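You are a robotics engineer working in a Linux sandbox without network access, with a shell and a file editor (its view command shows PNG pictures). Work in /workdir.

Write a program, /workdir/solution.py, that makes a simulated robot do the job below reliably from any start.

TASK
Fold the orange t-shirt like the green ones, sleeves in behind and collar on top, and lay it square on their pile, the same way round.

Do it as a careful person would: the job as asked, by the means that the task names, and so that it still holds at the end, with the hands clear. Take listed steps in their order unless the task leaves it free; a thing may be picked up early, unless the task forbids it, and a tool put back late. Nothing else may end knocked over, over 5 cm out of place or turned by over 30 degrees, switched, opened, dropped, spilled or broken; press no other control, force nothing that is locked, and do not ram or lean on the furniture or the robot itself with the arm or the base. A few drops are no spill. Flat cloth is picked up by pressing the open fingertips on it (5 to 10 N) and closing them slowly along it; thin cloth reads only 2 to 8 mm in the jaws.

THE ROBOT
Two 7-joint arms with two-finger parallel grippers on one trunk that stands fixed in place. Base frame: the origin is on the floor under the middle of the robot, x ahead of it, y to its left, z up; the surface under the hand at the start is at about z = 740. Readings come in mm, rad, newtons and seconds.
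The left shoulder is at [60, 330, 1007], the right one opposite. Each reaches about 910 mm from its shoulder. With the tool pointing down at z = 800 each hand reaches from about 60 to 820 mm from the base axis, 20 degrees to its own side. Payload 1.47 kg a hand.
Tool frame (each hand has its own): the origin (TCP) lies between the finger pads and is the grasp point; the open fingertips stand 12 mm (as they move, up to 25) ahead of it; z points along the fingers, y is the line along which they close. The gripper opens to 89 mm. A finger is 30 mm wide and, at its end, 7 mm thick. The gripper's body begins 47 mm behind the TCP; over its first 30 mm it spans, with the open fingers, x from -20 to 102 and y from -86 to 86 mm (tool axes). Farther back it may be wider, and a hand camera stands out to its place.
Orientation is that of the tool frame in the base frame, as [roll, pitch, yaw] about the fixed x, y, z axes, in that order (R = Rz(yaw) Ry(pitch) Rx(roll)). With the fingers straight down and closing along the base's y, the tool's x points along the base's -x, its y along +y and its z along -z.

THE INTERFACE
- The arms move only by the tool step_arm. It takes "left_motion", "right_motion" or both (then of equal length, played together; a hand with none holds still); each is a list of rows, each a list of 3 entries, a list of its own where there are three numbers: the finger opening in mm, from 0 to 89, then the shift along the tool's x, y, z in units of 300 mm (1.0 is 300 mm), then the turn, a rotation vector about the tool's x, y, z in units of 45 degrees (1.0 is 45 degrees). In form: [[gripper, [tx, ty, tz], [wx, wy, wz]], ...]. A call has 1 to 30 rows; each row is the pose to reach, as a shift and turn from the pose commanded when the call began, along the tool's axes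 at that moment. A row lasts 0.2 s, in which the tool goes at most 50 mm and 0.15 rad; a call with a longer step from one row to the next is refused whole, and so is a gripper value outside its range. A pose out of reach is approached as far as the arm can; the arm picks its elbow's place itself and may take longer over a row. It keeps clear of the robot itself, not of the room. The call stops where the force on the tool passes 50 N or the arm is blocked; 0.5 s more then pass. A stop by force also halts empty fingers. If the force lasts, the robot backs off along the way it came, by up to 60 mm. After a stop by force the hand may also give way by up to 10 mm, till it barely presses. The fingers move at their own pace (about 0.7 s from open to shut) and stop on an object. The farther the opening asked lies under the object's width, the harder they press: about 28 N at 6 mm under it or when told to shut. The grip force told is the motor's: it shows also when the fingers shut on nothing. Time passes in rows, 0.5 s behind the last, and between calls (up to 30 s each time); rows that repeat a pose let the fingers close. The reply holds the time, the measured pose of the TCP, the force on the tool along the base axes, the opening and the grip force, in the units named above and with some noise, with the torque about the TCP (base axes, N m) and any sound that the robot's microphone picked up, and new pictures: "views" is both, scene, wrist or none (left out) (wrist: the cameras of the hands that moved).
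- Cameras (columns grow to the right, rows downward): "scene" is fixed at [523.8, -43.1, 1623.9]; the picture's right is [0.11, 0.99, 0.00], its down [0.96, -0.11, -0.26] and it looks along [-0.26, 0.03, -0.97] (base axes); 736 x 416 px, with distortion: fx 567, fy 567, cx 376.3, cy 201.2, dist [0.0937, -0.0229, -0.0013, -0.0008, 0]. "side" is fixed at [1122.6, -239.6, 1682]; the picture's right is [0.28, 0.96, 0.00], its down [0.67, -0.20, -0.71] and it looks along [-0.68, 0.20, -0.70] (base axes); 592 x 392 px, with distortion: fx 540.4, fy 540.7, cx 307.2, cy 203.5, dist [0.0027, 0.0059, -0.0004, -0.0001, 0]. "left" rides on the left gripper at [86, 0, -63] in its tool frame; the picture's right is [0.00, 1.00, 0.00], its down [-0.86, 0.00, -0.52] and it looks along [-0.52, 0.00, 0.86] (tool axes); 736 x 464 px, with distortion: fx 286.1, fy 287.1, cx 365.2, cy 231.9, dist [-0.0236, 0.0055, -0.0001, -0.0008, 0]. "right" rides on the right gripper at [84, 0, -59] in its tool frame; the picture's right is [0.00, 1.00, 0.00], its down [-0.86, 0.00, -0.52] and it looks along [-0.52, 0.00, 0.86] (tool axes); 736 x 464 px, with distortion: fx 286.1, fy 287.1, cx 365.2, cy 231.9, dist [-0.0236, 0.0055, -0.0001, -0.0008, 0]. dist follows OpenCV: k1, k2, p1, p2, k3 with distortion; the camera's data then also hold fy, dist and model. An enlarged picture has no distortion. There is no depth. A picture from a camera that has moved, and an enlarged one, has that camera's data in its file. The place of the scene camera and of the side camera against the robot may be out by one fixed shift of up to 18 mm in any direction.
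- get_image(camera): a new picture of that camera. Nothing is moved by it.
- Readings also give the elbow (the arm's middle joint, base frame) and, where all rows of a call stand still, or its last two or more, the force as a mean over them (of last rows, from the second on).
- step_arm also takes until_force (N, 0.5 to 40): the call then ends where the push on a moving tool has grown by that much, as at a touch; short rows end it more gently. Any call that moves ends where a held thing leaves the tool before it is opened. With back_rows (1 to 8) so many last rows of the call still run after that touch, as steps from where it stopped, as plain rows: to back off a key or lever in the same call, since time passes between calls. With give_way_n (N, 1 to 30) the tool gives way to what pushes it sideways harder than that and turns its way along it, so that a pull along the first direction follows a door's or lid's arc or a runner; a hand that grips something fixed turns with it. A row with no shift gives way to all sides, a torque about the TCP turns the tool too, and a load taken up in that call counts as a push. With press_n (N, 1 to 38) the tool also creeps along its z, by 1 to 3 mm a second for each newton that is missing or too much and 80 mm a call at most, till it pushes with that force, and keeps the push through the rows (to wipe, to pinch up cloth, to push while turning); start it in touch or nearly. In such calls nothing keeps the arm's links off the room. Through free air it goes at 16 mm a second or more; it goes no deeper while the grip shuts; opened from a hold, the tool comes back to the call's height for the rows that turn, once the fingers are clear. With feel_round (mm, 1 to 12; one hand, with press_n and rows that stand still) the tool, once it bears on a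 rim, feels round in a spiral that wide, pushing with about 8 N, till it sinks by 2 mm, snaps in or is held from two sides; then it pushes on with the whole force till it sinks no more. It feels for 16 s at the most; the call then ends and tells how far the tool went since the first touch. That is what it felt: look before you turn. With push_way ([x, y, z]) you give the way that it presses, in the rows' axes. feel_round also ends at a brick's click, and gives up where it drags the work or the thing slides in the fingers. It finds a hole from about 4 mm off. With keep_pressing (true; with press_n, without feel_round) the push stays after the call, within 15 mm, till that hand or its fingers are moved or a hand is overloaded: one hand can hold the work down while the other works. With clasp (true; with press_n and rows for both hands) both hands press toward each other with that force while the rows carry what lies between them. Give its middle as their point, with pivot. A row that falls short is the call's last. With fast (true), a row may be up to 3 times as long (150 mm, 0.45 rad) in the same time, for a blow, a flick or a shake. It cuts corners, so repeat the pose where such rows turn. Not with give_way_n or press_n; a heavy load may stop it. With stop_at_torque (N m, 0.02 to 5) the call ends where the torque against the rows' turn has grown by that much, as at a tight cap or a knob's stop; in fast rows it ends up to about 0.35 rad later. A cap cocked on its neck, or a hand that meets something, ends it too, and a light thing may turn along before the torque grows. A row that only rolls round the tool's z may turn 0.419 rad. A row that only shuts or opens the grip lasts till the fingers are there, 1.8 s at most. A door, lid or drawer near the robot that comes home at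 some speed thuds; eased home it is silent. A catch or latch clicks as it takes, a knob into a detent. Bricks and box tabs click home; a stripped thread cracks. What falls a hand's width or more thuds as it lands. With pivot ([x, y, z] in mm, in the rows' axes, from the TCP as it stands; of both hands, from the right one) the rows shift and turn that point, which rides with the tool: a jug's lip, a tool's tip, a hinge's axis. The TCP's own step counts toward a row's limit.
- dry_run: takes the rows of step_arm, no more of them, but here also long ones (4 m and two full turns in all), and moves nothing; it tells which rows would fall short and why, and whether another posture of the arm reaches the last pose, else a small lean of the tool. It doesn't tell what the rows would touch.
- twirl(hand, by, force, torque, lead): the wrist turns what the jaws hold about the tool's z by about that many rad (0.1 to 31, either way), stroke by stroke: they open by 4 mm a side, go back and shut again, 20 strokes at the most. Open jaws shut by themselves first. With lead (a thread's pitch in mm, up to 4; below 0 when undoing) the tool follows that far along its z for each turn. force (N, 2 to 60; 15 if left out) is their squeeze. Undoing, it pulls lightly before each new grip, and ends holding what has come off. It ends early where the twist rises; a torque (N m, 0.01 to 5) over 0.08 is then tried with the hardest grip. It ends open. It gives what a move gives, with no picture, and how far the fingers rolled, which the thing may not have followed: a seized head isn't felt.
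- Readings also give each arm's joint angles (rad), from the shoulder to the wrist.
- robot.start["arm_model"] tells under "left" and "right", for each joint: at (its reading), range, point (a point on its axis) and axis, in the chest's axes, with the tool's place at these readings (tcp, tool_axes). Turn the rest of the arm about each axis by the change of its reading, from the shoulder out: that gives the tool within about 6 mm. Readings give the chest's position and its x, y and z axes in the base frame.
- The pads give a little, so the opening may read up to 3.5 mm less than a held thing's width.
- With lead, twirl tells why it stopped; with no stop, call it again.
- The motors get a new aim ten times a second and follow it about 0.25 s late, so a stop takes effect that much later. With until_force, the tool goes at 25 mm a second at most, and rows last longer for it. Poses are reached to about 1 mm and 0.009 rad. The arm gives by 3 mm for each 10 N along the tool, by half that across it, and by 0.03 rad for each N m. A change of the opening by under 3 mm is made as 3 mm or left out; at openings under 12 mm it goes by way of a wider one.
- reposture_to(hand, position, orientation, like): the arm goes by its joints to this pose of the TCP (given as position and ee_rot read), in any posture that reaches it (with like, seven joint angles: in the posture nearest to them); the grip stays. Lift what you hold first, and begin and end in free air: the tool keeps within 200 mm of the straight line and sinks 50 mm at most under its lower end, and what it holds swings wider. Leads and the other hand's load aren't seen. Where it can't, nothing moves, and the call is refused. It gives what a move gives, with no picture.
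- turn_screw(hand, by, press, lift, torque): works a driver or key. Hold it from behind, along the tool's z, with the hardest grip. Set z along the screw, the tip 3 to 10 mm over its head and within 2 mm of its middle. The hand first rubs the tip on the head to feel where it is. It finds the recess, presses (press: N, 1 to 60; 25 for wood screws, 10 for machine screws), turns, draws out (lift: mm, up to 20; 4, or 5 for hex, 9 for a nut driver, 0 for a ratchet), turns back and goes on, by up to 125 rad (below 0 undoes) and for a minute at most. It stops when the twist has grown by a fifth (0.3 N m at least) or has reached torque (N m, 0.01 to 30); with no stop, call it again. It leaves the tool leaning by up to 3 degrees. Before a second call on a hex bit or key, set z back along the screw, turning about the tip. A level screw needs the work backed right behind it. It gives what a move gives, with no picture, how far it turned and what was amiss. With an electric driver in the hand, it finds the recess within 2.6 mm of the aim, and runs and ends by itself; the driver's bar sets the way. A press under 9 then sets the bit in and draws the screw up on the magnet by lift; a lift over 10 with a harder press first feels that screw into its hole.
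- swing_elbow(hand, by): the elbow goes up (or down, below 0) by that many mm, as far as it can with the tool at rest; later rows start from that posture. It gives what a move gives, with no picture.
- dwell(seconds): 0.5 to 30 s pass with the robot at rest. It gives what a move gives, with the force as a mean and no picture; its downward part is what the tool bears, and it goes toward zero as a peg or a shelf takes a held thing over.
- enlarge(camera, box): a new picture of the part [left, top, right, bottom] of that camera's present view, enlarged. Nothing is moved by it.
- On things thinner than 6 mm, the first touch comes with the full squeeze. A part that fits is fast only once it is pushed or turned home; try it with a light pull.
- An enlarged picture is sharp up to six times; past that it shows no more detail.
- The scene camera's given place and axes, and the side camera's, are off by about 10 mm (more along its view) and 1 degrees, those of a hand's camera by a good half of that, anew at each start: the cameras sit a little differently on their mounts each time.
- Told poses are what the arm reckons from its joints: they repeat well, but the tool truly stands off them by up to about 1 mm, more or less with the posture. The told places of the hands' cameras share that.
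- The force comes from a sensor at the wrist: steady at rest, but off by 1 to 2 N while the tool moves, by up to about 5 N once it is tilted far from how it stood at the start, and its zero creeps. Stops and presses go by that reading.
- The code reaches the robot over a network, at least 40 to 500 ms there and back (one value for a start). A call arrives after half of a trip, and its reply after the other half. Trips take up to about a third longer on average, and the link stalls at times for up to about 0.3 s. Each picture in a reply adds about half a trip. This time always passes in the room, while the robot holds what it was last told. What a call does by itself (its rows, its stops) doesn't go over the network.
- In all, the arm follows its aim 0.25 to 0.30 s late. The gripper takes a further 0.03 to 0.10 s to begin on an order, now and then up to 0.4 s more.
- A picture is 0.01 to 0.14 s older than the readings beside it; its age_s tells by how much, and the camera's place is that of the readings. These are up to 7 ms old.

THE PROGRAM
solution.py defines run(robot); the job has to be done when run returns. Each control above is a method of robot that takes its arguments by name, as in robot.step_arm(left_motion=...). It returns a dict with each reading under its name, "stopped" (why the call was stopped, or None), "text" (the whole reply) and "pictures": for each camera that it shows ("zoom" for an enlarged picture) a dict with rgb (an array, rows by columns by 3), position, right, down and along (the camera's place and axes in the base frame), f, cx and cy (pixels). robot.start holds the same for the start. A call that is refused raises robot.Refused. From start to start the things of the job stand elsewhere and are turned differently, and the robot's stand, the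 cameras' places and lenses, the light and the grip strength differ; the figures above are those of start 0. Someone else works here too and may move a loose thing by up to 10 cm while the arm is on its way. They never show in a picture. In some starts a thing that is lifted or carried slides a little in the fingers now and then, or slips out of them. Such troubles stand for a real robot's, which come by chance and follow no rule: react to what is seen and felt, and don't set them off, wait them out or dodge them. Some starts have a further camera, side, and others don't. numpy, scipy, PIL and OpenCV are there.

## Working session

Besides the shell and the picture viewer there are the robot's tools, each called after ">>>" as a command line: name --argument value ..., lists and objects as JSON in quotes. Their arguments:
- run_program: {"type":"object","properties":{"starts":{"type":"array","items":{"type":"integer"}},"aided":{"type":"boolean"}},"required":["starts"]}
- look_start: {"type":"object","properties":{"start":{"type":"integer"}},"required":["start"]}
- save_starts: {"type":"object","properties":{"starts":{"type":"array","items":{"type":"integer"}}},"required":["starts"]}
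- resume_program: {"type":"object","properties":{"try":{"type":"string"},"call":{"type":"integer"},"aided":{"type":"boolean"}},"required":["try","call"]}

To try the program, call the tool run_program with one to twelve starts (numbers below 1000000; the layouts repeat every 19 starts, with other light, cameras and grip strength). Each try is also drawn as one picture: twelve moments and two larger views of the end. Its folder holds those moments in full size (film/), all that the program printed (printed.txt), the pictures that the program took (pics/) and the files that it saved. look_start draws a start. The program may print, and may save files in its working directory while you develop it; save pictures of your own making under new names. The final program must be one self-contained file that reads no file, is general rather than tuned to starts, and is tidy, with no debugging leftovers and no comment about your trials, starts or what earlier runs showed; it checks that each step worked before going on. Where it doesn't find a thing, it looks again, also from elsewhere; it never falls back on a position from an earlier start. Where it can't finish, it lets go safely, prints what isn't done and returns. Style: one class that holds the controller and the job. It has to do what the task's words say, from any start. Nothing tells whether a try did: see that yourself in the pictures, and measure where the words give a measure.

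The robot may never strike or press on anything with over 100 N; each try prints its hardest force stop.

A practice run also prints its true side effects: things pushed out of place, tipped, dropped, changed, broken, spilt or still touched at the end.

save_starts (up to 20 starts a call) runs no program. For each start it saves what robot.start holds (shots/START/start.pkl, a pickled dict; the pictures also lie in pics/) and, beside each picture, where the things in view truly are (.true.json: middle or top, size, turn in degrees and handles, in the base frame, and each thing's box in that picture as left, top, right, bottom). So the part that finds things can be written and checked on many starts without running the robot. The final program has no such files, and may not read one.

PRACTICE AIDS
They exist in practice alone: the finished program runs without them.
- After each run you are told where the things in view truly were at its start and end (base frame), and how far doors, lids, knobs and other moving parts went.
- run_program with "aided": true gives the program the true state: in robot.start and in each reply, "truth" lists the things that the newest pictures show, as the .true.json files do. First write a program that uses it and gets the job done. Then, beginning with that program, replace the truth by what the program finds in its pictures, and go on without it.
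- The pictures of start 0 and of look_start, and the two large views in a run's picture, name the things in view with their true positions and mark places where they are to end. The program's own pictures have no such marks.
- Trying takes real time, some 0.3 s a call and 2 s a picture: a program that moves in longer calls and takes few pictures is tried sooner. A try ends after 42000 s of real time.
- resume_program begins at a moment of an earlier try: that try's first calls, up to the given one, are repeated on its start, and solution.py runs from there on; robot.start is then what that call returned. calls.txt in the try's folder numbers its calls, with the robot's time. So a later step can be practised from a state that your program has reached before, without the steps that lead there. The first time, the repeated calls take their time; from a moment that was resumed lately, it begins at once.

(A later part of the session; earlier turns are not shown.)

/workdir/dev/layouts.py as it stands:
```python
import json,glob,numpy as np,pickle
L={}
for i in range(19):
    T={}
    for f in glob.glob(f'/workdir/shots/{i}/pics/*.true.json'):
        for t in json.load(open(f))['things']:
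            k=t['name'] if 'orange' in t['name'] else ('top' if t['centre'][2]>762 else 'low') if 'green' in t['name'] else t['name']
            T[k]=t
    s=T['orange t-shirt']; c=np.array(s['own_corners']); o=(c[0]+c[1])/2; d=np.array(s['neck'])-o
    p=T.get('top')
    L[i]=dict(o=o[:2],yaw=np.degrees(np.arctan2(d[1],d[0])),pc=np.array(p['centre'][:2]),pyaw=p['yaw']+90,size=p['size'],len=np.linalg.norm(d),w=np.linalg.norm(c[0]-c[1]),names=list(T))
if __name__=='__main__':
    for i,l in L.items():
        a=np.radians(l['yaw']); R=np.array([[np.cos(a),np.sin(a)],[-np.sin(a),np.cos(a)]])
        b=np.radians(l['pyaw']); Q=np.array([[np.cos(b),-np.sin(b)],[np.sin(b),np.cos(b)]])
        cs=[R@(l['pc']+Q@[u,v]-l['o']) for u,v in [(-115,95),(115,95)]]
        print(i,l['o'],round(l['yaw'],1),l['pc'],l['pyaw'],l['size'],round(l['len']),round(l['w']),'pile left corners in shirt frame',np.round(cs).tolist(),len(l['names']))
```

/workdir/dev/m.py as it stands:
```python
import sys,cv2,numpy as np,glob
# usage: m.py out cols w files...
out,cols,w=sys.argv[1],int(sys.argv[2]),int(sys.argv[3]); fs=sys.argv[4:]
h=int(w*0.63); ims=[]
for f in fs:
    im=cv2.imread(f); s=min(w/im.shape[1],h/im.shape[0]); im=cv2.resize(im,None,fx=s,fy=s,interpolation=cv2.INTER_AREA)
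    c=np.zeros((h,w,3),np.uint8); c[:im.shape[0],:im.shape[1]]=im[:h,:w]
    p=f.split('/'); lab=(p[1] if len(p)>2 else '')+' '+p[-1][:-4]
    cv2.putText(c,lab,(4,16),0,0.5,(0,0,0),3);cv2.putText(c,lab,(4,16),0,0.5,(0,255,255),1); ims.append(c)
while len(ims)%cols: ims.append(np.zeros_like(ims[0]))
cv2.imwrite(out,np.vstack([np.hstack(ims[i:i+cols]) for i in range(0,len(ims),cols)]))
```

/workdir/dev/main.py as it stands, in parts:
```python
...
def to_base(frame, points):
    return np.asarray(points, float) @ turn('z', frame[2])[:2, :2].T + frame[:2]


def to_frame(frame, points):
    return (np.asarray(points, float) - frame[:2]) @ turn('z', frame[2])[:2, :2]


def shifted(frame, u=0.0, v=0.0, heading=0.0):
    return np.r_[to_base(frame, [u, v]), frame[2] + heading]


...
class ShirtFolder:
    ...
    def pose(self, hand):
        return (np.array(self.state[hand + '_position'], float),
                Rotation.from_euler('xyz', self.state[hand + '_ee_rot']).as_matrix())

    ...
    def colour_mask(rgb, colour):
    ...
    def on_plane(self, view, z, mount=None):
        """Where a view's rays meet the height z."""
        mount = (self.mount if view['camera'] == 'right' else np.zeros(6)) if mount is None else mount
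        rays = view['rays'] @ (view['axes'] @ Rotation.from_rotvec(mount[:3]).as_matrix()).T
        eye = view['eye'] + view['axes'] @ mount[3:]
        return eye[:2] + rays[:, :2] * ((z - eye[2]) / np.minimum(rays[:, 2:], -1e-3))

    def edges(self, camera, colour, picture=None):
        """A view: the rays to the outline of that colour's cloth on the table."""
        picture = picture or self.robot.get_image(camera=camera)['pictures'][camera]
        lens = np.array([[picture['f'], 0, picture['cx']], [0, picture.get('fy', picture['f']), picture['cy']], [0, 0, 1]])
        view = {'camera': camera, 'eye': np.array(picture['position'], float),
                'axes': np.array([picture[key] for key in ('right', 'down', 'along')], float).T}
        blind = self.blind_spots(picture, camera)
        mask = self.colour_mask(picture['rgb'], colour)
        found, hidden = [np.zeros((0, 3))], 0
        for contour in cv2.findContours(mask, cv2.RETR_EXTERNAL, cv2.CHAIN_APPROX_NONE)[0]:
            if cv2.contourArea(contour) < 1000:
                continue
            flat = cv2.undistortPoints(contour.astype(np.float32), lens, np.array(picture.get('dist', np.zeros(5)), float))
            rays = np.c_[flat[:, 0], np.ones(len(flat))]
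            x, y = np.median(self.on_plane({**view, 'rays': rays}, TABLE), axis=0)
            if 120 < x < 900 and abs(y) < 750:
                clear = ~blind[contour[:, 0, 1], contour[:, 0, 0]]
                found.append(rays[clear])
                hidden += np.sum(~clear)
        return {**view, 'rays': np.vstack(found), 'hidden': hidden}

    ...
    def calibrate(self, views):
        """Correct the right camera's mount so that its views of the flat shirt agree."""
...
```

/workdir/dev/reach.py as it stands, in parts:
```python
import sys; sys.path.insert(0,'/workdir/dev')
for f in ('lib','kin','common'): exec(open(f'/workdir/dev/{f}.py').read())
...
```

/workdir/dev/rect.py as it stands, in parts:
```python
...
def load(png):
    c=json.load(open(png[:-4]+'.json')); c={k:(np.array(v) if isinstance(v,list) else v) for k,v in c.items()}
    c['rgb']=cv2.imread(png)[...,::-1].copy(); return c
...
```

>>> run_program --starts '[19,22,28,31,32,35]' --aided true

```text
start 19: the program ran to its end; ended at 23 s after 14 calls; force stops 0; side effects: none; picture: runs/011_start19/film.png
truly, at the start (base frame, mm): orange t-shirt middle [495.0, -47.0, 742.0], its own corners (two of the hem, then the upper outer ends) [[257.0, 111.0, 742.0], [270.0, -222.0, 742.0], [620.0, -294.0, 743.0], [600.0, 210.0, 743.0]], the middle of its top edge [698.0, -39.0, 742.0], 100% lying open; folded green t-shirt middle [347.0, -464.0, 771.0], turned -89.0 degrees; folded green t-shirt middle [357.0, -460.0, 750.0], turned -92.0 degrees
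truly, at the end (base frame, mm): orange t-shirt middle [495.0, -47.0, 742.0], its own corners (two of the hem, then the upper outer ends) [[257.0, 111.0, 742.0], [270.0, -222.0, 742.0], [620.0, -294.0, 743.0], [600.0, 210.0, 743.0]], the middle of its top edge [698.0, -39.0, 742.0], 100% lying open; folded green t-shirt middle [347.0, -464.0, 771.0], turned -89.0 degrees; folded green t-shirt middle [357.0, -460.0, 750.0], turned -92.0 degrees
centre [468.01132112 133.67380061] [ 369.95151313 -442.56908683]
clock: 2.5
left_position: [399.6, 430.2, 1044.9]
left_ee_rot: [-3.138, -0.003, -0.784]
left_contact_force: [0.7, 0.4, -0.3]
left_wrist_torque: [-0.05, 0.1, 0.0]
left_gripper_width: 88.7
left_gripper_force: 0.0
left_joint angles: [-0.557, -0.442, 0.22, 2.232, 0.098, 1.339, -1.162]
left_elbow: [-0.9, 279.1, 1294.1]
right_position: [412.2, -210.0, 1027.2]
right_ee_rot: [3.141, -0.001, -3.14]
right_contact_force: [0.1, -0.1, 0.0]
right_wrist_torque: [0.0, 0.02, 0.0]
right_gripper_width: 88.7
right_gripper_force: 0.0
right_joint angles: [1.381, -0.59, -0.834, 2.203, -0.431, 1.382, -2.417]
right_elbow: [73.0, -469.0, 1270.0]
chest position: [0.0, 0.0, 1007.1]
chest axes: [[1.0, 0.0, 0.0], [0.0, 1.0, 0.0], [0.0, 0.0, 1.0]]
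orange 180 7.2 5 [401.1, 133.9, 1110.3] [0.766, 0.244, 0.314, 1.386, -0.305, 1.401, 1.101] 706 333 None
orange -90 10.3 8 [467.6, 66.9, 1110.0] [0.431, 0.187, 0.298, 1.47, 0.148, 1.323, -0.874] 673 238 None
orange 90 13.8 11 [467.1, 128.0, 1053.6] [0.675, 0.967, 0.44, 0.339, -0.145, 2.011, -2.117] 1101 326 None
orange -135 17.1 14 [420.4, 25.8, 1180.5] [0.515, -0.073, 0.248, 1.585, 0.023, 1.365, -0.023] 752 38 None
green -90 20.5 17 [370.0, -509.0, 1029.9] [-0.857, -0.286, 0.169, 2.135, 0.251, 1.466, -2.316] 593 0 None
green 180 23.1 19 [303.4, -441.8, 1029.5] [-0.719, -0.979, 0.122, 2.656, 0.267, 1.255, -0.696] 599 0 None

start 22: the program ran to its end; ended at 30 s after 13 calls; force stops 0; side effects: none; picture: runs/011_start22/film.png
truly, at the start (base frame, mm): orange t-shirt middle [460.0, -63.0, 742.0], its own corners (two of the hem, then the upper outer ends) [[222.0, 94.0, 742.0], [236.0, -239.0, 742.0], [586.0, -310.0, 743.0], [564.0, 194.0, 743.0]], the middle of its top edge [663.0, -54.0, 742.0], 100% lying open; folded green t-shirt middle [417.0, -433.0, 771.0], turned -109.0 degrees; folded green t-shirt middle [426.0, -431.0, 750.0], turned -112.0 degrees
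truly, at the end (base frame, mm): orange t-shirt middle [460.0, -63.0, 742.0], its own corners (two of the hem, then the upper outer ends) [[222.0, 94.0, 742.0], [236.0, -239.0, 742.0], [586.0, -310.0, 743.0], [564.0, 194.0, 743.0]], the middle of its top edge [663.0, -54.0, 742.0], 100% lying open; folded green t-shirt middle [417.0, -433.0, 771.0], turned -109.0 degrees; folded green t-shirt middle [426.0, -431.0, 750.0], turned -112.0 degrees
centre [450.86127029 -58.85489223] [ 442.8574018  -416.06169422]
clock: 2.8
left_position: [399.3, 429.8, 1044.6]
left_ee_rot: [3.138, 0.002, -0.787]
left_contact_force: [0.0, -0.1, 0.1]
left_wrist_torque: [0.01, 0.0, 0.0]
left_gripper_width: 88.8
left_gripper_force: 0.0
left_joint angles: [-0.56, -0.436, 0.223, 2.225, 0.098, 1.347, -1.168]
left_elbow: [1.2, 279.0, 1294.0]
right_position: [545.6, -340.5, 1039.9]
right_ee_rot: [3.142, 0.0, -3.141]
right_contact_force: [0.1, -0.1, 0.0]
right_wrist_torque: [0.02, 0.01, 0.0]
right_gripper_width: 88.8
right_gripper_force: 0.0
right_joint angles: [-1.784, -0.489, 1.477, 1.782, 0.492, 1.428, 2.745]
right_elbow: [139.1, -210.9, 1268.1]
chest position: [0.1, 0.1, 1006.9]
chest axes: [[1.0, 0.0, -0.0001], [0.0, 1.0, 0.0], [0.0001, 0.0, 1.0]]
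orange 180 6.4 5 [384.3, -59.0, 1110.4] [0.393, -0.363, 0.326, 2.037, -0.061, 1.251, 0.723] 761 293 None
orange -90 10.7 8 [450.9, -125.7, 1110.1] [0.175, -0.213, 0.157, 1.894, 0.284, 1.379, -1.286] 869 178 None
orange 90 16.7 13 [450.4, 8.2, 1030.2] [0.534, 0.307, 0.325, 1.466, -0.267, 1.585, 2.449] 691 519 None
orange -135 21.8 16 [403.8, -165.5, 1180.5] [0.117, -0.48, 0.183, 1.944, 0.208, 1.442, -0.499] 659 170 None
green -90 25.5 19 [442.8, -483.0, 1029.5] [-0.679, -0.133, 0.159, 1.997, 0.251, 1.41, -2.154] 609 0 None
green 180 29.3 22 [376.5, -416.2, 1030.0] [-0.541, -0.747, 0.175, 2.55, 0.246, 1.098, -0.485] 594 0 None

start 28: the program ran to its end; ended at 30 s after 14 calls; force stops 0; side effects: none; picture: runs/011_start28/film.png
truly, at the start (base frame, mm): orange t-shirt middle [483.0, 164.0, 742.0], its own corners (two of the hem, then the upper outer ends) [[240.0, 313.0, 742.0], [264.0, -19.0, 742.0], [616.0, -80.0, 743.0], [579.0, 424.0, 743.0]], the middle of its top edge [685.0, 179.0, 742.0], 100% lying open; folded green t-shirt middle [433.0, -343.0, 771.0], turned -109.0 degrees; folded green t-shirt middle [442.0, -341.0, 750.0], turned -111.0 degrees
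truly, at the end (base frame, mm): orange t-shirt middle [483.0, 164.0, 742.0], its own corners (two of the hem, then the upper outer ends) [[240.0, 313.0, 742.0], [264.0, -19.0, 742.0], [616.0, -80.0, 743.0], [579.0, 424.0, 743.0]], the middle of its top edge [685.0, 179.0, 742.0], 100% lying open; folded green t-shirt middle [433.0, -343.0, 771.0], turned -109.0 degrees; folded green t-shirt middle [442.0, -341.0, 750.0], turned -111.0 degrees
centre [463.41816146 169.93369608] [ 388.66410684 -337.28571074]
clock: 5.4
left_position: [400.0, 430.3, 1045.1]
left_ee_rot: [-3.142, 0.0, -0.787]
left_contact_force: [-0.2, -0.6, 0.0]
left_wrist_torque: [0.09, -0.04, 0.01]
left_gripper_width: 88.8
left_gripper_force: 0.0
left_joint angles: [-0.552, -0.436, 0.216, 2.227, 0.093, 1.342, -1.162]
left_elbow: [-0.1, 280.1, 1294.2]
right_position: [390.3, -35.6, 1064.2]
right_ee_rot: [-3.141, 0.0, -3.14]
right_contact_force: [0.2, 0.4, -0.4]
right_wrist_torque: [-0.06, 0.04, 0.0]
right_gripper_width: 88.8
right_gripper_force: 0.1
right_joint angles: [0.663, -0.126, 0.061, 1.901, 0.007, 1.367, -2.421]
right_elbow: [69.8, -317.9, 1304.0]
chest position: [0.1, -0.0, 1007.0]
chest axes: [[1.0, 0.0, 0.0], [0.0, 1.0, 0.0], [0.0, 0.0, 1.0]]
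orange 180 10.4 7 [397.1, 169.8, 1110.1] [0.86, 0.37, 0.284, 1.211, -0.339, 1.463, 1.138] 781 308 None
orange -90 14.2 10 [463.6, 102.6, 1110.0] [0.494, 0.269, 0.311, 1.37, 0.106, 1.33, -0.801] 857 205 None
orange 90 18.2 14 [461.8, 156.7, 1043.3] [0.665, 0.922, 0.454, 0.478, -0.113, 1.876, -1.913] 800 361 None
orange -135 22.0 17 [416.0, 62.7, 1180.2] [0.576, 0.01, 0.267, 1.496, -0.019, 1.372, 0.058] 667 179 None
green -90 25.9 20 [388.4, -404.6, 1029.9] [-0.55, -0.419, 0.133, 2.262, 0.297, 1.414, -2.066] 621 0 None
green 180 29.5 23 [321.9, -337.0, 1029.9] [-0.312, -1.052, 0.185, 2.688, 0.222, 1.241, -0.243] 549 101 None

start 31: the program ran to its end; ended at 26 s after 14 calls; force stops 0; side effects: none; picture: runs/011_start31/film.png
truly, at the start (base frame, mm): orange t-shirt middle [518.0, 140.0, 742.0], its own corners (two of the hem, then the upper outer ends) [[251.0, 240.0, 742.0], [338.0, -82.0, 742.0], [694.0, -74.0, 743.0], [562.0, 413.0, 743.0]], the middle of its top edge [714.0, 193.0, 742.0], 100% lying open; folded green t-shirt middle [383.0, -262.0, 771.0], turned -101.0 degrees; folded green t-shirt middle [393.0, -264.0, 750.0], turned -104.0 degrees
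truly, at the end (base frame, mm): orange t-shirt middle [518.0, 140.0, 742.0], its own corners (two of the hem, then the upper outer ends) [[251.0, 240.0, 742.0], [338.0, -82.0, 742.0], [694.0, -74.0, 743.0], [562.0, 413.0, 743.0]], the middle of its top edge [714.0, 193.0, 742.0], 100% lying open; folded green t-shirt middle [383.0, -262.0, 771.0], turned -101.0 degrees; folded green t-shirt middle [393.0, -264.0, 750.0], turned -104.0 degrees
centre [478.6780131 173.1895855] [ 342.44401406 -239.18982752]
clock: 2.7
left_position: [400.0, 430.4, 1044.5]
left_ee_rot: [3.142, 0.0, -0.784]
left_contact_force: [-0.1, 0.3, 0.0]
left_wrist_torque: [-0.04, -0.01, 0.01]
left_gripper_width: 88.9
left_gripper_force: 0.2
left_joint angles: [-0.56, -0.436, 0.223, 2.229, 0.096, 1.342, -1.164]
left_elbow: [-0.2, 279.0, 1294.0]
right_position: [384.0, -77.7, 1078.1]
right_ee_rot: [3.141, 0.0, 3.14]
right_contact_force: [-0.1, 0.0, -0.2]
right_wrist_torque: [0.01, -0.01, 0.0]
right_gripper_width: 88.9
right_gripper_force: 0.0
right_joint angles: [0.761, -0.232, -0.087, 1.965, -0.019, 1.407, -2.461]
right_elbow: [50.9, -345.0, 1304.0]
chest position: [-0.1, 0.0, 1007.0]
chest axes: [[1.0, 0.0, 0.0], [0.0, 1.0, -0.0001], [0.0, 0.0001, 1.0]]
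orange 180 7.6 6 [412.3, 173.4, 1110.2] [0.852, 0.414, 0.284, 1.15, -0.351, 1.475, 1.117] 748 311 None
orange -90 10.9 8 [479.0, 106.5, 1109.8] [0.489, 0.326, 0.316, 1.292, 0.089, 1.353, -0.799] 825 193 None
orange 90 16.3 13 [476.6, 203.3, 991.0] [1.021, 1.089, -0.091, 0.309, -0.183, 1.777, 1.681] 786 637 None
orange -135 19.3 15 [431.1, 65.8, 1180.4] [0.641, 0.056, 0.19, 1.443, -0.024, 1.377, 0.047] 676 214 None
green -90 22.5 18 [342.4, -305.7, 1030.0] [-0.248, -0.677, 0.091, 2.454, 0.316, 1.417, -1.805] 616 0 None
green 180 25.9 21 [275.8, -239.8, 1030.2] [0.136, -1.168, 0.23, 2.716, 0.15, 1.325, 0.236] 545 113 None

start 32: the program ran to its end; ended at 21 s after 14 calls; force stops 0; side effects: none; picture: runs/011_start32/film.png
truly, at the start (base frame, mm): orange t-shirt middle [549.0, 81.0, 742.0], its own corners (two of the hem, then the upper outer ends) [[299.0, 217.0, 742.0], [340.0, -113.0, 742.0], [693.0, -155.0, 742.0], [632.0, 345.0, 743.0]], the middle of its top edge [750.0, 106.0, 742.0], 100% lying open; folded green t-shirt middle [542.0, -356.0, 771.0], turned -73.0 degrees; folded green t-shirt middle [552.0, -345.0, 750.0], turned -76.0 degrees
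truly, at the end (base frame, mm): orange t-shirt middle [549.0, 81.0, 742.0], its own corners (two of the hem, then the upper outer ends) [[299.0, 217.0, 742.0], [340.0, -113.0, 742.0], [693.0, -155.0, 742.0], [632.0, 345.0, 743.0]], the middle of its top edge [750.0, 106.0, 742.0], 100% lying open; folded green t-shirt middle [542.0, -356.0, 771.0], turned -73.0 degrees; folded green t-shirt middle [552.0, -345.0, 750.0], turned -76.0 degrees
centre [543.97379656 270.23772118] [ 485.81250991 -336.39367386]
clock: 2.8
left_position: [399.8, 430.2, 1045.2]
left_ee_rot: [3.14, 0.003, -0.787]
left_contact_force: [-0.2, -0.1, 0.1]
left_wrist_torque: [0.02, -0.03, -0.01]
left_gripper_width: 88.7
left_gripper_force: 0.0
left_joint angles: [-0.555, -0.433, 0.22, 2.224, 0.093, 1.346, -1.162]
left_elbow: [1.1, 280.0, 1294.0]
right_position: [451.0, -104.4, 989.4]
right_ee_rot: [3.141, 0.0, 3.142]
right_contact_force: [-0.2, -0.4, -0.2]
right_wrist_torque: [0.05, -0.02, 0.0]
right_gripper_width: 88.7
right_gripper_force: 0.1
right_joint angles: [0.524, -0.075, 0.0, 2.059, 0.0, 1.157, -2.618]
right_elbow: [86.1, -315.0, 1302.9]
chest position: [0.0, 0.1, 1007.1]
chest axes: [[1.0, 0.0, 0.0], [0.0, 1.0, 0.0], [0.0, 0.0, 1.0]]
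orange 180 7.8 6 [477.3, 270.7, 949.9] [0.97, 1.014, 0.197, 0.607, -0.401, 1.407, 1.105] 626 846 None
orange -90 10.8 8 [543.5, 203.8, 949.7] [0.607, 0.836, 0.337, 0.965, -0.077, 1.18, -0.735] 887 595 None
orange 90 12.3 10 [542.8, 217.7, 949.3] [0.703, 1.161, 0.377, 0.356, -0.113, 1.522, -1.086] 853 664 None
orange -135 14.8 13 [496.7, 162.8, 1099.7] [0.642, 0.48, 0.318, 1.119, -0.18, 1.306, 0.147] 818 154 None
green -90 18.1 15 [485.7, -403.7, 1030.4] [-0.51, -0.108, 0.195, 1.979, 0.276, 1.358, -1.958] 625 0 None
green 180 21.0 18 [419.2, -336.3, 1029.9] [-0.316, -0.644, 0.243, 2.491, 0.195, 1.023, -0.183] 506 159 None

start 35: the program ran to its end; ended at 27 s after 13 calls; force stops 0; side effects: none; picture: runs/011_start35/film.png
truly, at the start (base frame, mm): orange t-shirt middle [491.0, -56.0, 742.0], its own corners (two of the hem, then the upper outer ends) [[243.0, 84.0, 742.0], [279.0, -247.0, 742.0], [633.0, -294.0, 743.0], [577.0, 207.0, 743.0]], the middle of its top edge [693.0, -34.0, 742.0], 100% lying open; folded green t-shirt middle [375.0, -366.0, 771.0], turned -90.0 degrees; folded green t-shirt middle [385.0, -363.0, 750.0], turned -93.0 degrees
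truly, at the end (base frame, mm): orange t-shirt middle [491.0, -56.0, 742.0], its own corners (two of the hem, then the upper outer ends) [[243.0, 84.0, 742.0], [279.0, -247.0, 742.0], [633.0, -294.0, 743.0], [577.0, 207.0, 743.0]], the middle of its top edge [693.0, -34.0, 742.0], 100% lying open; folded green t-shirt middle [375.0, -366.0, 771.0], turned -90.0 degrees; folded green t-shirt middle [385.0, -363.0, 750.0], turned -93.0 degrees
centre [484.90704351 -55.25170109] [ 377.14308812 -346.69673546]
clock: 2.6
left_position: [399.5, 430.5, 1045.1]
left_ee_rot: [-3.138, -0.002, -0.784]
left_contact_force: [0.1, -0.3, 0.2]
left_wrist_torque: [0.05, 0.01, 0.0]
left_gripper_width: 88.8
left_gripper_force: 0.1
left_joint angles: [-0.559, -0.44, 0.22, 2.231, 0.096, 1.34, -1.162]
left_elbow: [-0.9, 278.9, 1294.0]
right_position: [425.5, -182.3, 1034.8]
right_ee_rot: [-3.14, 0.0, -3.138]
right_contact_force: [-0.1, 0.1, 0.2]
right_wrist_torque: [-0.01, -0.01, 0.0]
right_gripper_width: 88.8
right_gripper_force: 0.1
right_joint angles: [1.426, -0.476, -0.855, 2.124, -0.365, 1.36, -2.435]
right_elbow: [84.1, -438.9, 1282.9]
chest position: [0.1, -0.0, 1007.2]
chest axes: [[1.0, 0.0, 0.0], [0.0, 1.0, 0.0], [0.0, 0.0, 1.0]]
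orange 180 7.1 6 [418.7, -55.4, 1110.0] [0.396, -0.264, 0.295, 1.958, -0.098, 1.234, 0.712] 777 252 None
orange -90 10.6 8 [485.2, -121.9, 1110.4] [0.232, -0.094, 0.096, 1.775, 0.262, 1.382, -1.285] 847 189 None
orange 90 16.0 12 [484.8, 11.1, 1029.9] [0.532, 0.41, 0.311, 1.323, -0.298, 1.618, 2.417] 693 496 None
orange -135 20.6 16 [437.6, -162.2, 1180.0] [0.099, -0.374, 0.194, 1.862, 0.194, 1.417, -0.503] 680 163 None
green -90 23.7 19 [376.8, -413.5, 1030.5] [-0.574, -0.445, 0.122, 2.279, 0.288, 1.426, -2.098] 608 0 None
green 180 27.0 22 [310.4, -347.4, 1029.8] [-0.377, -1.094, 0.18, 2.7, 0.243, 1.283, -0.312] 624 0 None
```

```bash
cd /workdir; ls -la --time-style=full-iso runs/011_start*/log.pkl; ls runs/011_start19/pics | head -30; python3 dev/m.py viz/a.png 4 470 runs/011_start19/pics/000_scene.png runs/011_start19/pics/000_side.png $(ls runs/011_start19/pics/*_right.png | tail -6) runs/011_start32/pics/000_scene.png runs/011_start32/pics/000_left.png $(ls runs/011_start32/pics/*_right.png | tail -6)
```

```text
-rw-r--r-- 1 agent agent 9823524 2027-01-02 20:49:40.664921933 +0000 runs/011_start19/log.pkl
-rw-r--r-- 1 agent agent 9823513 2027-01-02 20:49:42.666405795 +0000 runs/011_start22/log.pkl
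-rw-r--r-- 1 agent agent 9823517 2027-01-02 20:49:43.005549851 +0000 runs/011_start28/log.pkl
-rw-r--r-- 1 agent agent 9823517 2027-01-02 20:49:43.430939325 +0000 runs/011_start31/log.pkl
-rw-r--r-- 1 agent agent 9823508 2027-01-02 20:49:40.592584981 +0000 runs/011_start32/log.pkl
-rw-r--r-- 1 agent agent 9823840 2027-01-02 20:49:44.254218141 +0000 runs/011_start35/log.pkl
000_left.json
000_left.png
000_right.json
000_right.png
000_scene.json
000_scene.png
000_side.json
000_side.png
004_right.json
004_right.png
006_right.json
006_right.png
010_right.json
010_right.png
012_right.json
012_right.png
015_right.json
015_right.png
017_right.json
017_right.png
```

View /workdir/viz/a.png

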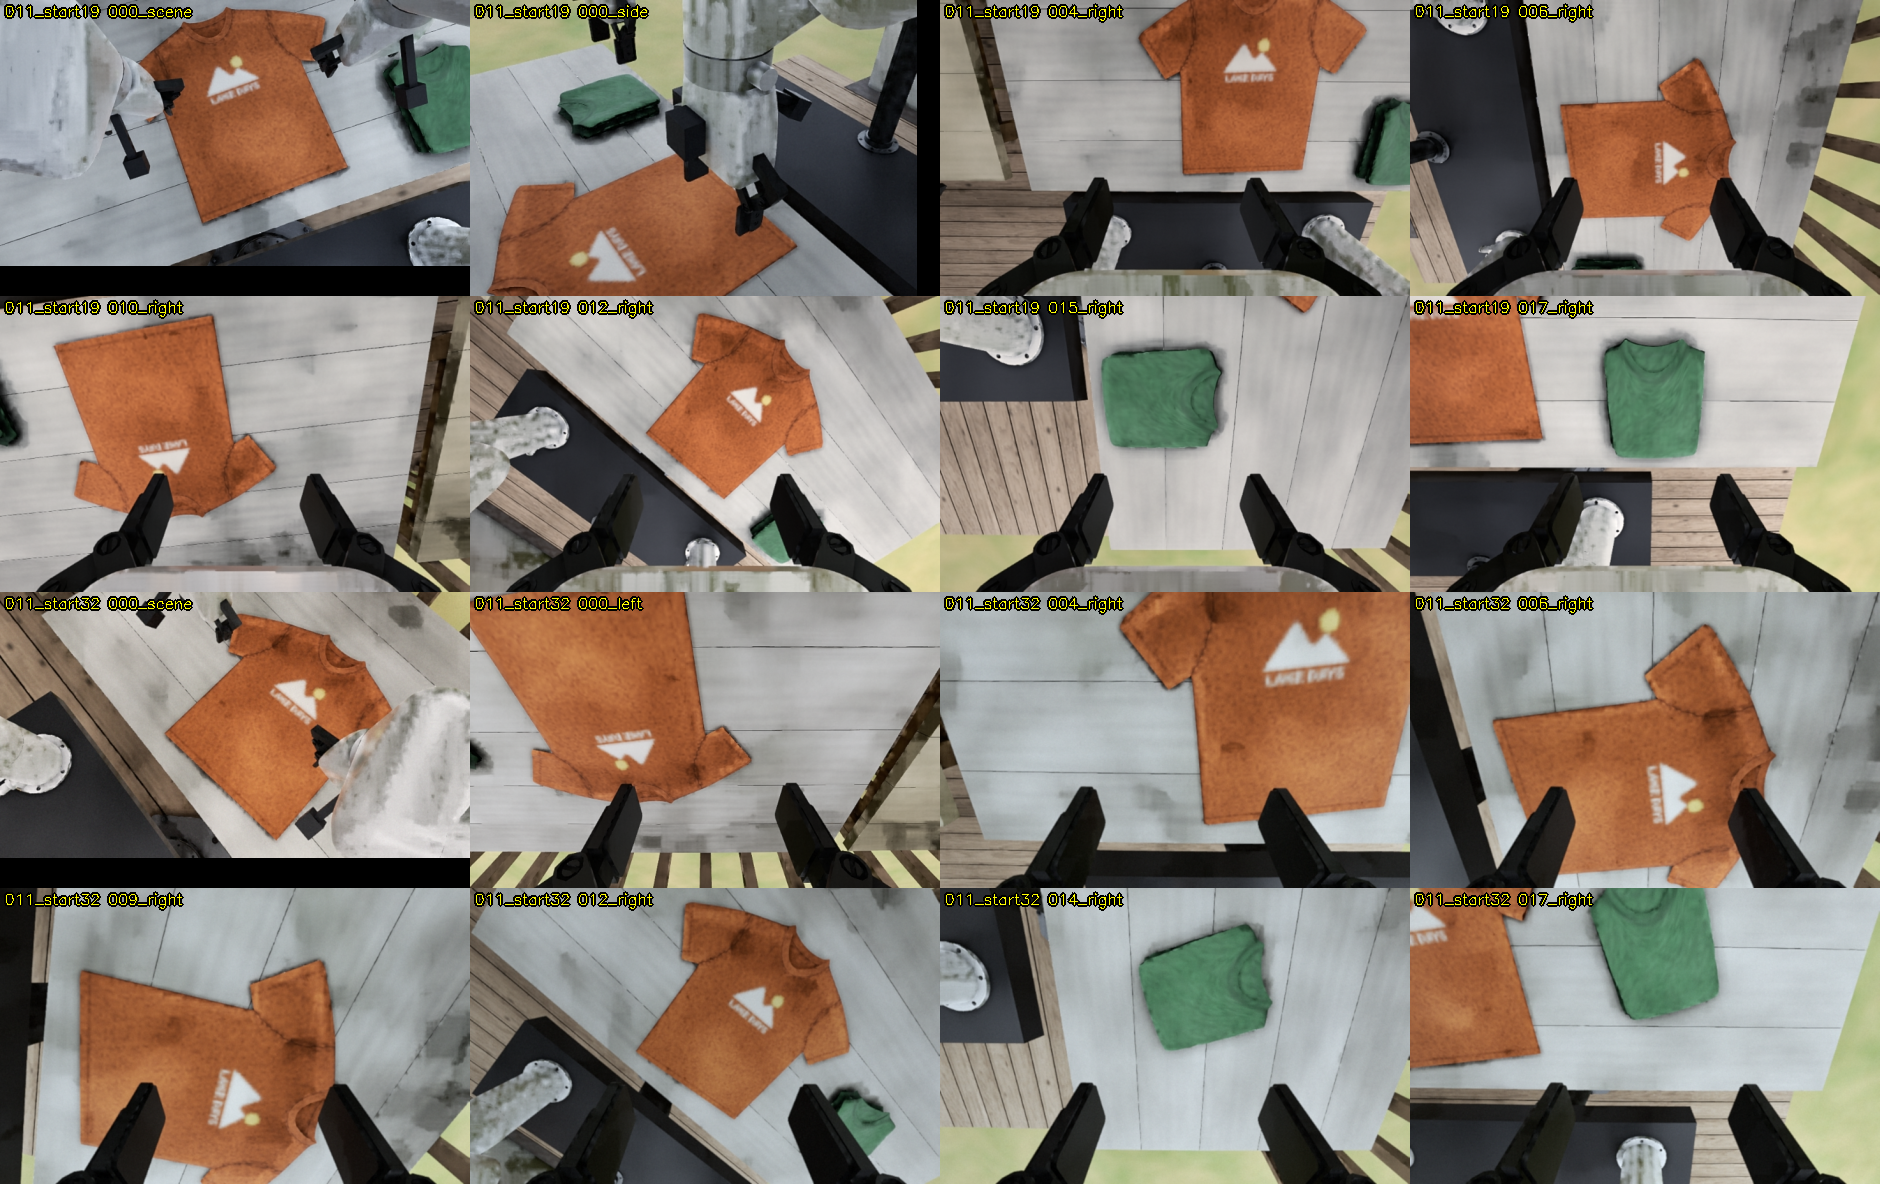

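```bash
cd /workdir && cat > dev/off1.py <<'E'
import sys,pickle,time,numpy as np,cv2
sys.path.insert(0,'/workdir/dev')
from main import *
from layouts import L
np.set_printoptions(precision=1,suppress=True,linewidth=200)
def mirror_frame(points):
    tree=cKDTree(points); few=points[::8]
    hull=cv2.moments(cv2.convexHull(points.astype(np.float32))); middle=np.array([hull['m10'],hull['m01']])/hull['m00']
    def asym(p):
        f=shifted(np.r_[middle,p[1]],v=p[0])
        return tree.query(to_base(f,to_frame(f,few)*[1,-1]))[0]
    a=min(range(-90,90,5),key=lambda a:np.minimum(asym([0,a]),40).mean())
    fit=least_squares(asym,[0.,a],loss='cauchy',f_scale=4)
    f=shifted(np.r_[middle,fit.x[1]],v=fit.x[0])
    u,v=to_frame(f,points).T
    hem=np.median(u[(np.abs(v)<120)&(u<u.min()+25)])
    return shifted(f,u=hem),u[np.abs(v)<100].max()-hem,np.median(fit.fun)
for st in (19,22,28,31,32,35):
    D=pickle.load(open(f'/workdir/runs/011_start{st}/log.pkl','rb'))
    class R: start=D['start']
    s=ShirtFolder(R); l=L[st%19]
    for c,p in R.start['pictures'].items():
        v=s.edges(c,'orange',p); P=s.on_plane(v,744)
        if len(P) and (np.linalg.norm(P-[480,50],axis=1).max()>520): print('   junk',c,P.min(0),P.max(0))
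    V=[s.edges('right','orange',R.start['pictures']['right'])]
    for r in D['log'][:4]:
        s.state=r; V.append(s.edges('right','orange',r['pictures']['right']))
    for name,idx in (('none',None),('180,-90',[1,2]),('0,180,-90',[0,1,2]),('0,180,-90,-135',[0,1,2,4]),('all',[0,1,2,3,4])):
        s.mount=np.zeros(6); t=time.time()
        d=s.calibrate([V[i] for i in idx]) if idx else 0
        out=[]
        for use in ([1,2],[2],[4]):
            f,ln,res=mirror_frame(np.vstack([s.on_plane(V[i],744) for i in use]))
            out.append(np.r_[f[:2]-l['o'],f[2]-l['yaw'],ln])
        print(st,f'{name:16s}',round(d,1),np.degrees(s.mount[:3]).round(2),s.mount[3:],*out,round(time.time()-t,1))
E
python3 dev/off1.py
```

```text
   junk left [ 316.  -280.5] [698.6 562.3]Traceback (most recent call last):
  File "/workdir/dev/off1.py", line 27, in <module>
    s.state=r; V.append(s.edges('right','orange',r['pictures']['right']))
                        ~~~~~~~^^^^^^^^^^^^^^^^^^^^^^^^^^^^^^^^^^^^^^^^^
  File "/workdir/dev/main.py", line 236, in edges
    blind = self.blind_spots(picture, camera)
  File "/workdir/dev/main.py", line 212, in blind_spots
    place, axes = self.pose(hand)
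                  ~~~~~~~~~^^^^^^
  File "/workdir/dev/main.py", line 127, in pose
    return (np.array(self.state[hand + '_position'], float),
                     ~~~~~~~~~~^^^^^^^^^^^^^^^^^^^^
KeyError: 'right_position'
```

```bash
cd /workdir && python3 - <<'E'
s=open('dev/off1.py').read()
s=s.replace("""        s.state=r; V.append""","""        p0=R.start['pictures']['right']; s.state=R.start; P0,R0=s.pose('right'); ax=lambda p:np.array([p[k] for k in ('right','down','along')]).T
        p=r['pictures']['right']; R1=ax(p)@ax(p0).T@R0; P1=p['position']-R1@R0.T@(p0['position']-P0)
        s.state={'right_position':P1,'right_ee_rot':Rotation.from_matrix(R1).as_euler('xyz'),'right_gripper_width':89}
        V.append""")
open('dev/off1.py','w').write(s)
E
python3 dev/off1.py
```

```text
   junk left [ 316.  -280.5] [698.6 562.3]
19 none             0 [0. 0. 0.] [0. 0. 0.] [  6.5   5.9  -0.4 432.4] [170.3 198.4 -74.7 458.1] [  7.2   3.   -0.1 434.4] 0.0
19 180,-90          0.9 [-0.3 -0.1 -0. ] [-0.8 -1.9  0.6] [  5.7   6.7  -0.2 431.1] [168.6 197.9 -74.7 458.7] [  5.4   3.7  -0.1 433.6] 0.1
19 0,180,-90        1.0 [-0.3 -0.2  0.1] [ -0.5   2.2 -16.1] [ -2.4   0.2  -0.4 447.7] [167.4 198.2 -74.9 476.4] [ -1.6   0.1  -0.2 447.9] 0.1
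19 0,180,-90,-135   1.0 [-0.3 -0.2  0.1] [ -0.3   2.4 -15.9] [ -2.3   0.2  -0.3 447.5] [167.4 198.1 -74.9 476. ] [ -1.5   0.1  -0.3 447.7] 0.2
19 all              1.1 [-0.4 -0.   0.2] [ -2.    1.8 -15.7] [ -2.2   0.2  -0.4 447.5] [167.4 198.3 -74.9 476.5] [ -1.3   0.   -0.3 447.7] 0.3
22 none             0 [0. 0. 0.] [0. 0. 0.] [ -2.1   3.4   0.1 443.4] [ -3.3   4.3   0.3 444.4] [ 188.3 -187.3   77.8  421.3] 0.0
22 180,-90          0.9 [-0.4  0.1  0. ] [2.5 0.9 2.3] [  1.1  -0.6   0.2 442.7] [  1.2  -1.    0.3 442.6] [ 186.8 -193.4   77.8  419.2] 0.1
22 0,180,-90        1.1 [-0.4 -0.   0.3] [ 3.1  2.9 -2.4] [ -1.5   0.1  -0.  447.7] [ -1.4  -0.2   0.  447.5] [ 180.8 -185.3   75.1  414.6] 0.1
22 0,180,-90,-135   1.1 [-0.3 -0.1  0.3] [ 3.6  3.  -2. ] [ -1.3   0.1  -0.  447.3] [ -1.2  -0.4   0.1 447.1] [ 184.7 -192.4   77.1  421.2] 0.2
22 all              1.1 [-0.3 -0.2  0.3] [ 4.9  2.5 -0.8] [ -0.6   0.4  -0.1 446.1] [ -0.5   0.1   0.  445.9] [ 184.8 -192.1   77.   420.4] 0.3
28 none             0 [0. 0. 0.] [0. 0. 0.] [  0.3   1.3  -0.2 455. ] [191.5 189.4 -85.3 439.8] [ -6.1 147.6 -39.2 523.6] 0.0
28 180,-90          0.9 [-0.3 -0.2 -0.1] [-0.8  1.2  1.8] [ -3.    0.5  -0.2 453.7] [187.4 184.3 -85.1 439.3] [-12.8 144.5 -38.9 521.9] 0.1
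28 0,180,-90        0.9 [-0.4 -0.4 -0.2] [1.1 0.  5.6] [ -1.2   0.1  -0.  449.7] [187.1 182.7 -85.  435.3] [-12.  142.8 -38.8 518.1] 0.1
28 0,180,-90,-135   1.0 [-0.3 -0.4 -0.2] [1.3 0.3 6. ] [ -1.    0.1  -0.1 449.4] [188.7 182.5 -85.4 433.8] [-11.8 142.7 -38.8 517.8] 0.2
28 all              1.0 [-0.3 -0.4 -0.1] [1.3 0.2 7.5] [ -0.1   0.5  -0.2 448.1] [189.7 182.2 -85.6 432.3] [-10.  143.1 -39.1 516.5] 0.2
31 none             0 [0. 0. 0.] [0. 0. 0.] [ 13.6   1.4  -0.3 447.7] [ 12.   12.4  -0.4 446.3] [-12.5 149.9 -44.5 522. ] 0.0
31 180,-90          0.9 [-1.3 -0.9 -0.1] [-2.7 -0.8  1.1] [  0.6   1.7  -0.5 443.9] [  0.7   1.6  -0.4 443.9] [-29.7 150.8 -44.8 520. ] 0.1
31 0,180,-90        0.8 [-1.2 -0.9 -0.3] [-2.7  0.9 -2.3] [ -0.5   0.   -0.2 447.5] [ -0.5   0.1  -0.2 447.5] [-31.6 151.2 -44.7 523.9] 0.2
31 0,180,-90,-135   0.9 [-1.2 -0.9 -0.4] [-2.5  1.3 -1.7] [ -0.2   0.1  -0.2 447.1] [ -0.2   0.1  -0.2 447.1] [-38.9 136.5 -38.7 516.5] 0.2
31 all              1.0 [-1.2 -0.8 -0.4] [-2.8  1.2 -0.1] [  0.4   0.   -0.2 445.8] [  0.7  -0.   -0.2 445.6] [-30.8 150.3 -44.7 522.1] 0.2
   junk left [ 342.1 -149.9] [760.3 683.8]
32 none             0 [0. 0. 0.] [0. 0. 0.] [ -0.7  -5.6  -0.2 461.9] [155.4 215.  -74.9 471.6] [  1.6  -4.1  -0.5 456.7] 0.0
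32 180,-90          0.6 [-0.3 -0.3 -0.1] [-5.1 -1.9  1.1] [ -8.4  -1.4  -0.6 460.8] [148.7 215.  -75.1 471.2] [ -4.1   0.6  -0.5 455.2] 0.1
32 0,180,-90        1.1 [-0.2 -0.3 -0.5] [-4.1 -2.7  5.1] [ -4.    0.8  -0.2 454.2] [150.5 223.2 -77.3 467.6] [ -0.7   1.8  -0.1 450.7] 0.1
32 0,180,-90,-135   1.2 [-0.3 -0.3 -0.5] [-3.8 -2.8  5.4] [ -3.8   0.8  -0.3 453.8] [151.1 224.2 -77.7 467.9] [ -0.8   1.6  -0.1 450.4] 0.2
32 all              1.0 [-0.3 -0.3 -0.5] [-3.6 -2.7  5.7] [ -3.4   0.8  -0.2 453.4] [150.9 222.8 -77.3 467. ] [ -0.8   1.5  -0.1 450.1] 0.2
35 none             0 [0. 0. 0.] [0. 0. 0.] [ -4.1   6.1  -0.7 437.9] [ -4.2  -1.4  -0.3 438.3] [ 193.  -176.2   78.   431. ] 0.0
35 180,-90          0.9 [0.3 0.3 0.1] [ 6.1 -1.   1.8] [  6.4   2.   -0.2 436.2] [  6.5   1.9  -0.1 436.1] [ 201.3 -178.4   77.5  428.2] 0.1
35 0,180,-90        0.9 [ 0.5 -0.2  0.1] [11.5  3.8 -8.5] [  0.8   1.8  -0.4 447.1] [  0.9   1.6  -0.3 447. ] [ 199.9 -181.3   77.3  438.1] 0.2
35 0,180,-90,-135   0.9 [ 0.4 -0.1 -0.1] [10.9  3.4 -9. ] [  0.5   0.7  -0.1 447.6] [  0.6   0.5  -0.1 447.5] [ 200.4 -181.6   77.5  438.3] 0.2
35 all              1.0 [ 0.4  0.  -0.2] [10.2  3.6 -8.5] [  0.7   0.3   0.1 447.2] [  0.9  -0.3   0.1 447. ] [ 200.7 -181.6   77.7  437.9] 0.3
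```

```bash
cd /workdir && cat > dev/off2.py <<'E'
import sys,pickle,numpy as np,cv2
sys.path.insert(0,'/workdir/dev')
from main import *
out=[]
for st,k in ((19,'left'),(32,'left'),(19,1),(22,3),(28,1),(28,3),(31,3),(35,3),(35,4)):
    D=pickle.load(open(f'/workdir/runs/011_start{st}/log.pkl','rb'))
    p=D['start']['pictures'][k] if k=='left' else D['log'][k]['pictures']['right']
    im=p['rgb'][...,::-1].copy()
    for col,c in (('orange',(255,0,0)),('green',(255,0,255))):
        m=ShirtFolder.colour_mask(p['rgb'],col)
        cv2.drawContours(im,cv2.findContours(m,0,1)[0],-1,c,1)
    out.append(cv2.resize(im,(620,390),interpolation=cv2.INTER_AREA))
cv2.imwrite('viz/a.png',np.vstack([np.hstack(out[k:k+3]) for k in range(0,9,3)]))
E
python3 dev/off2.py
```

```text
(no output)
```

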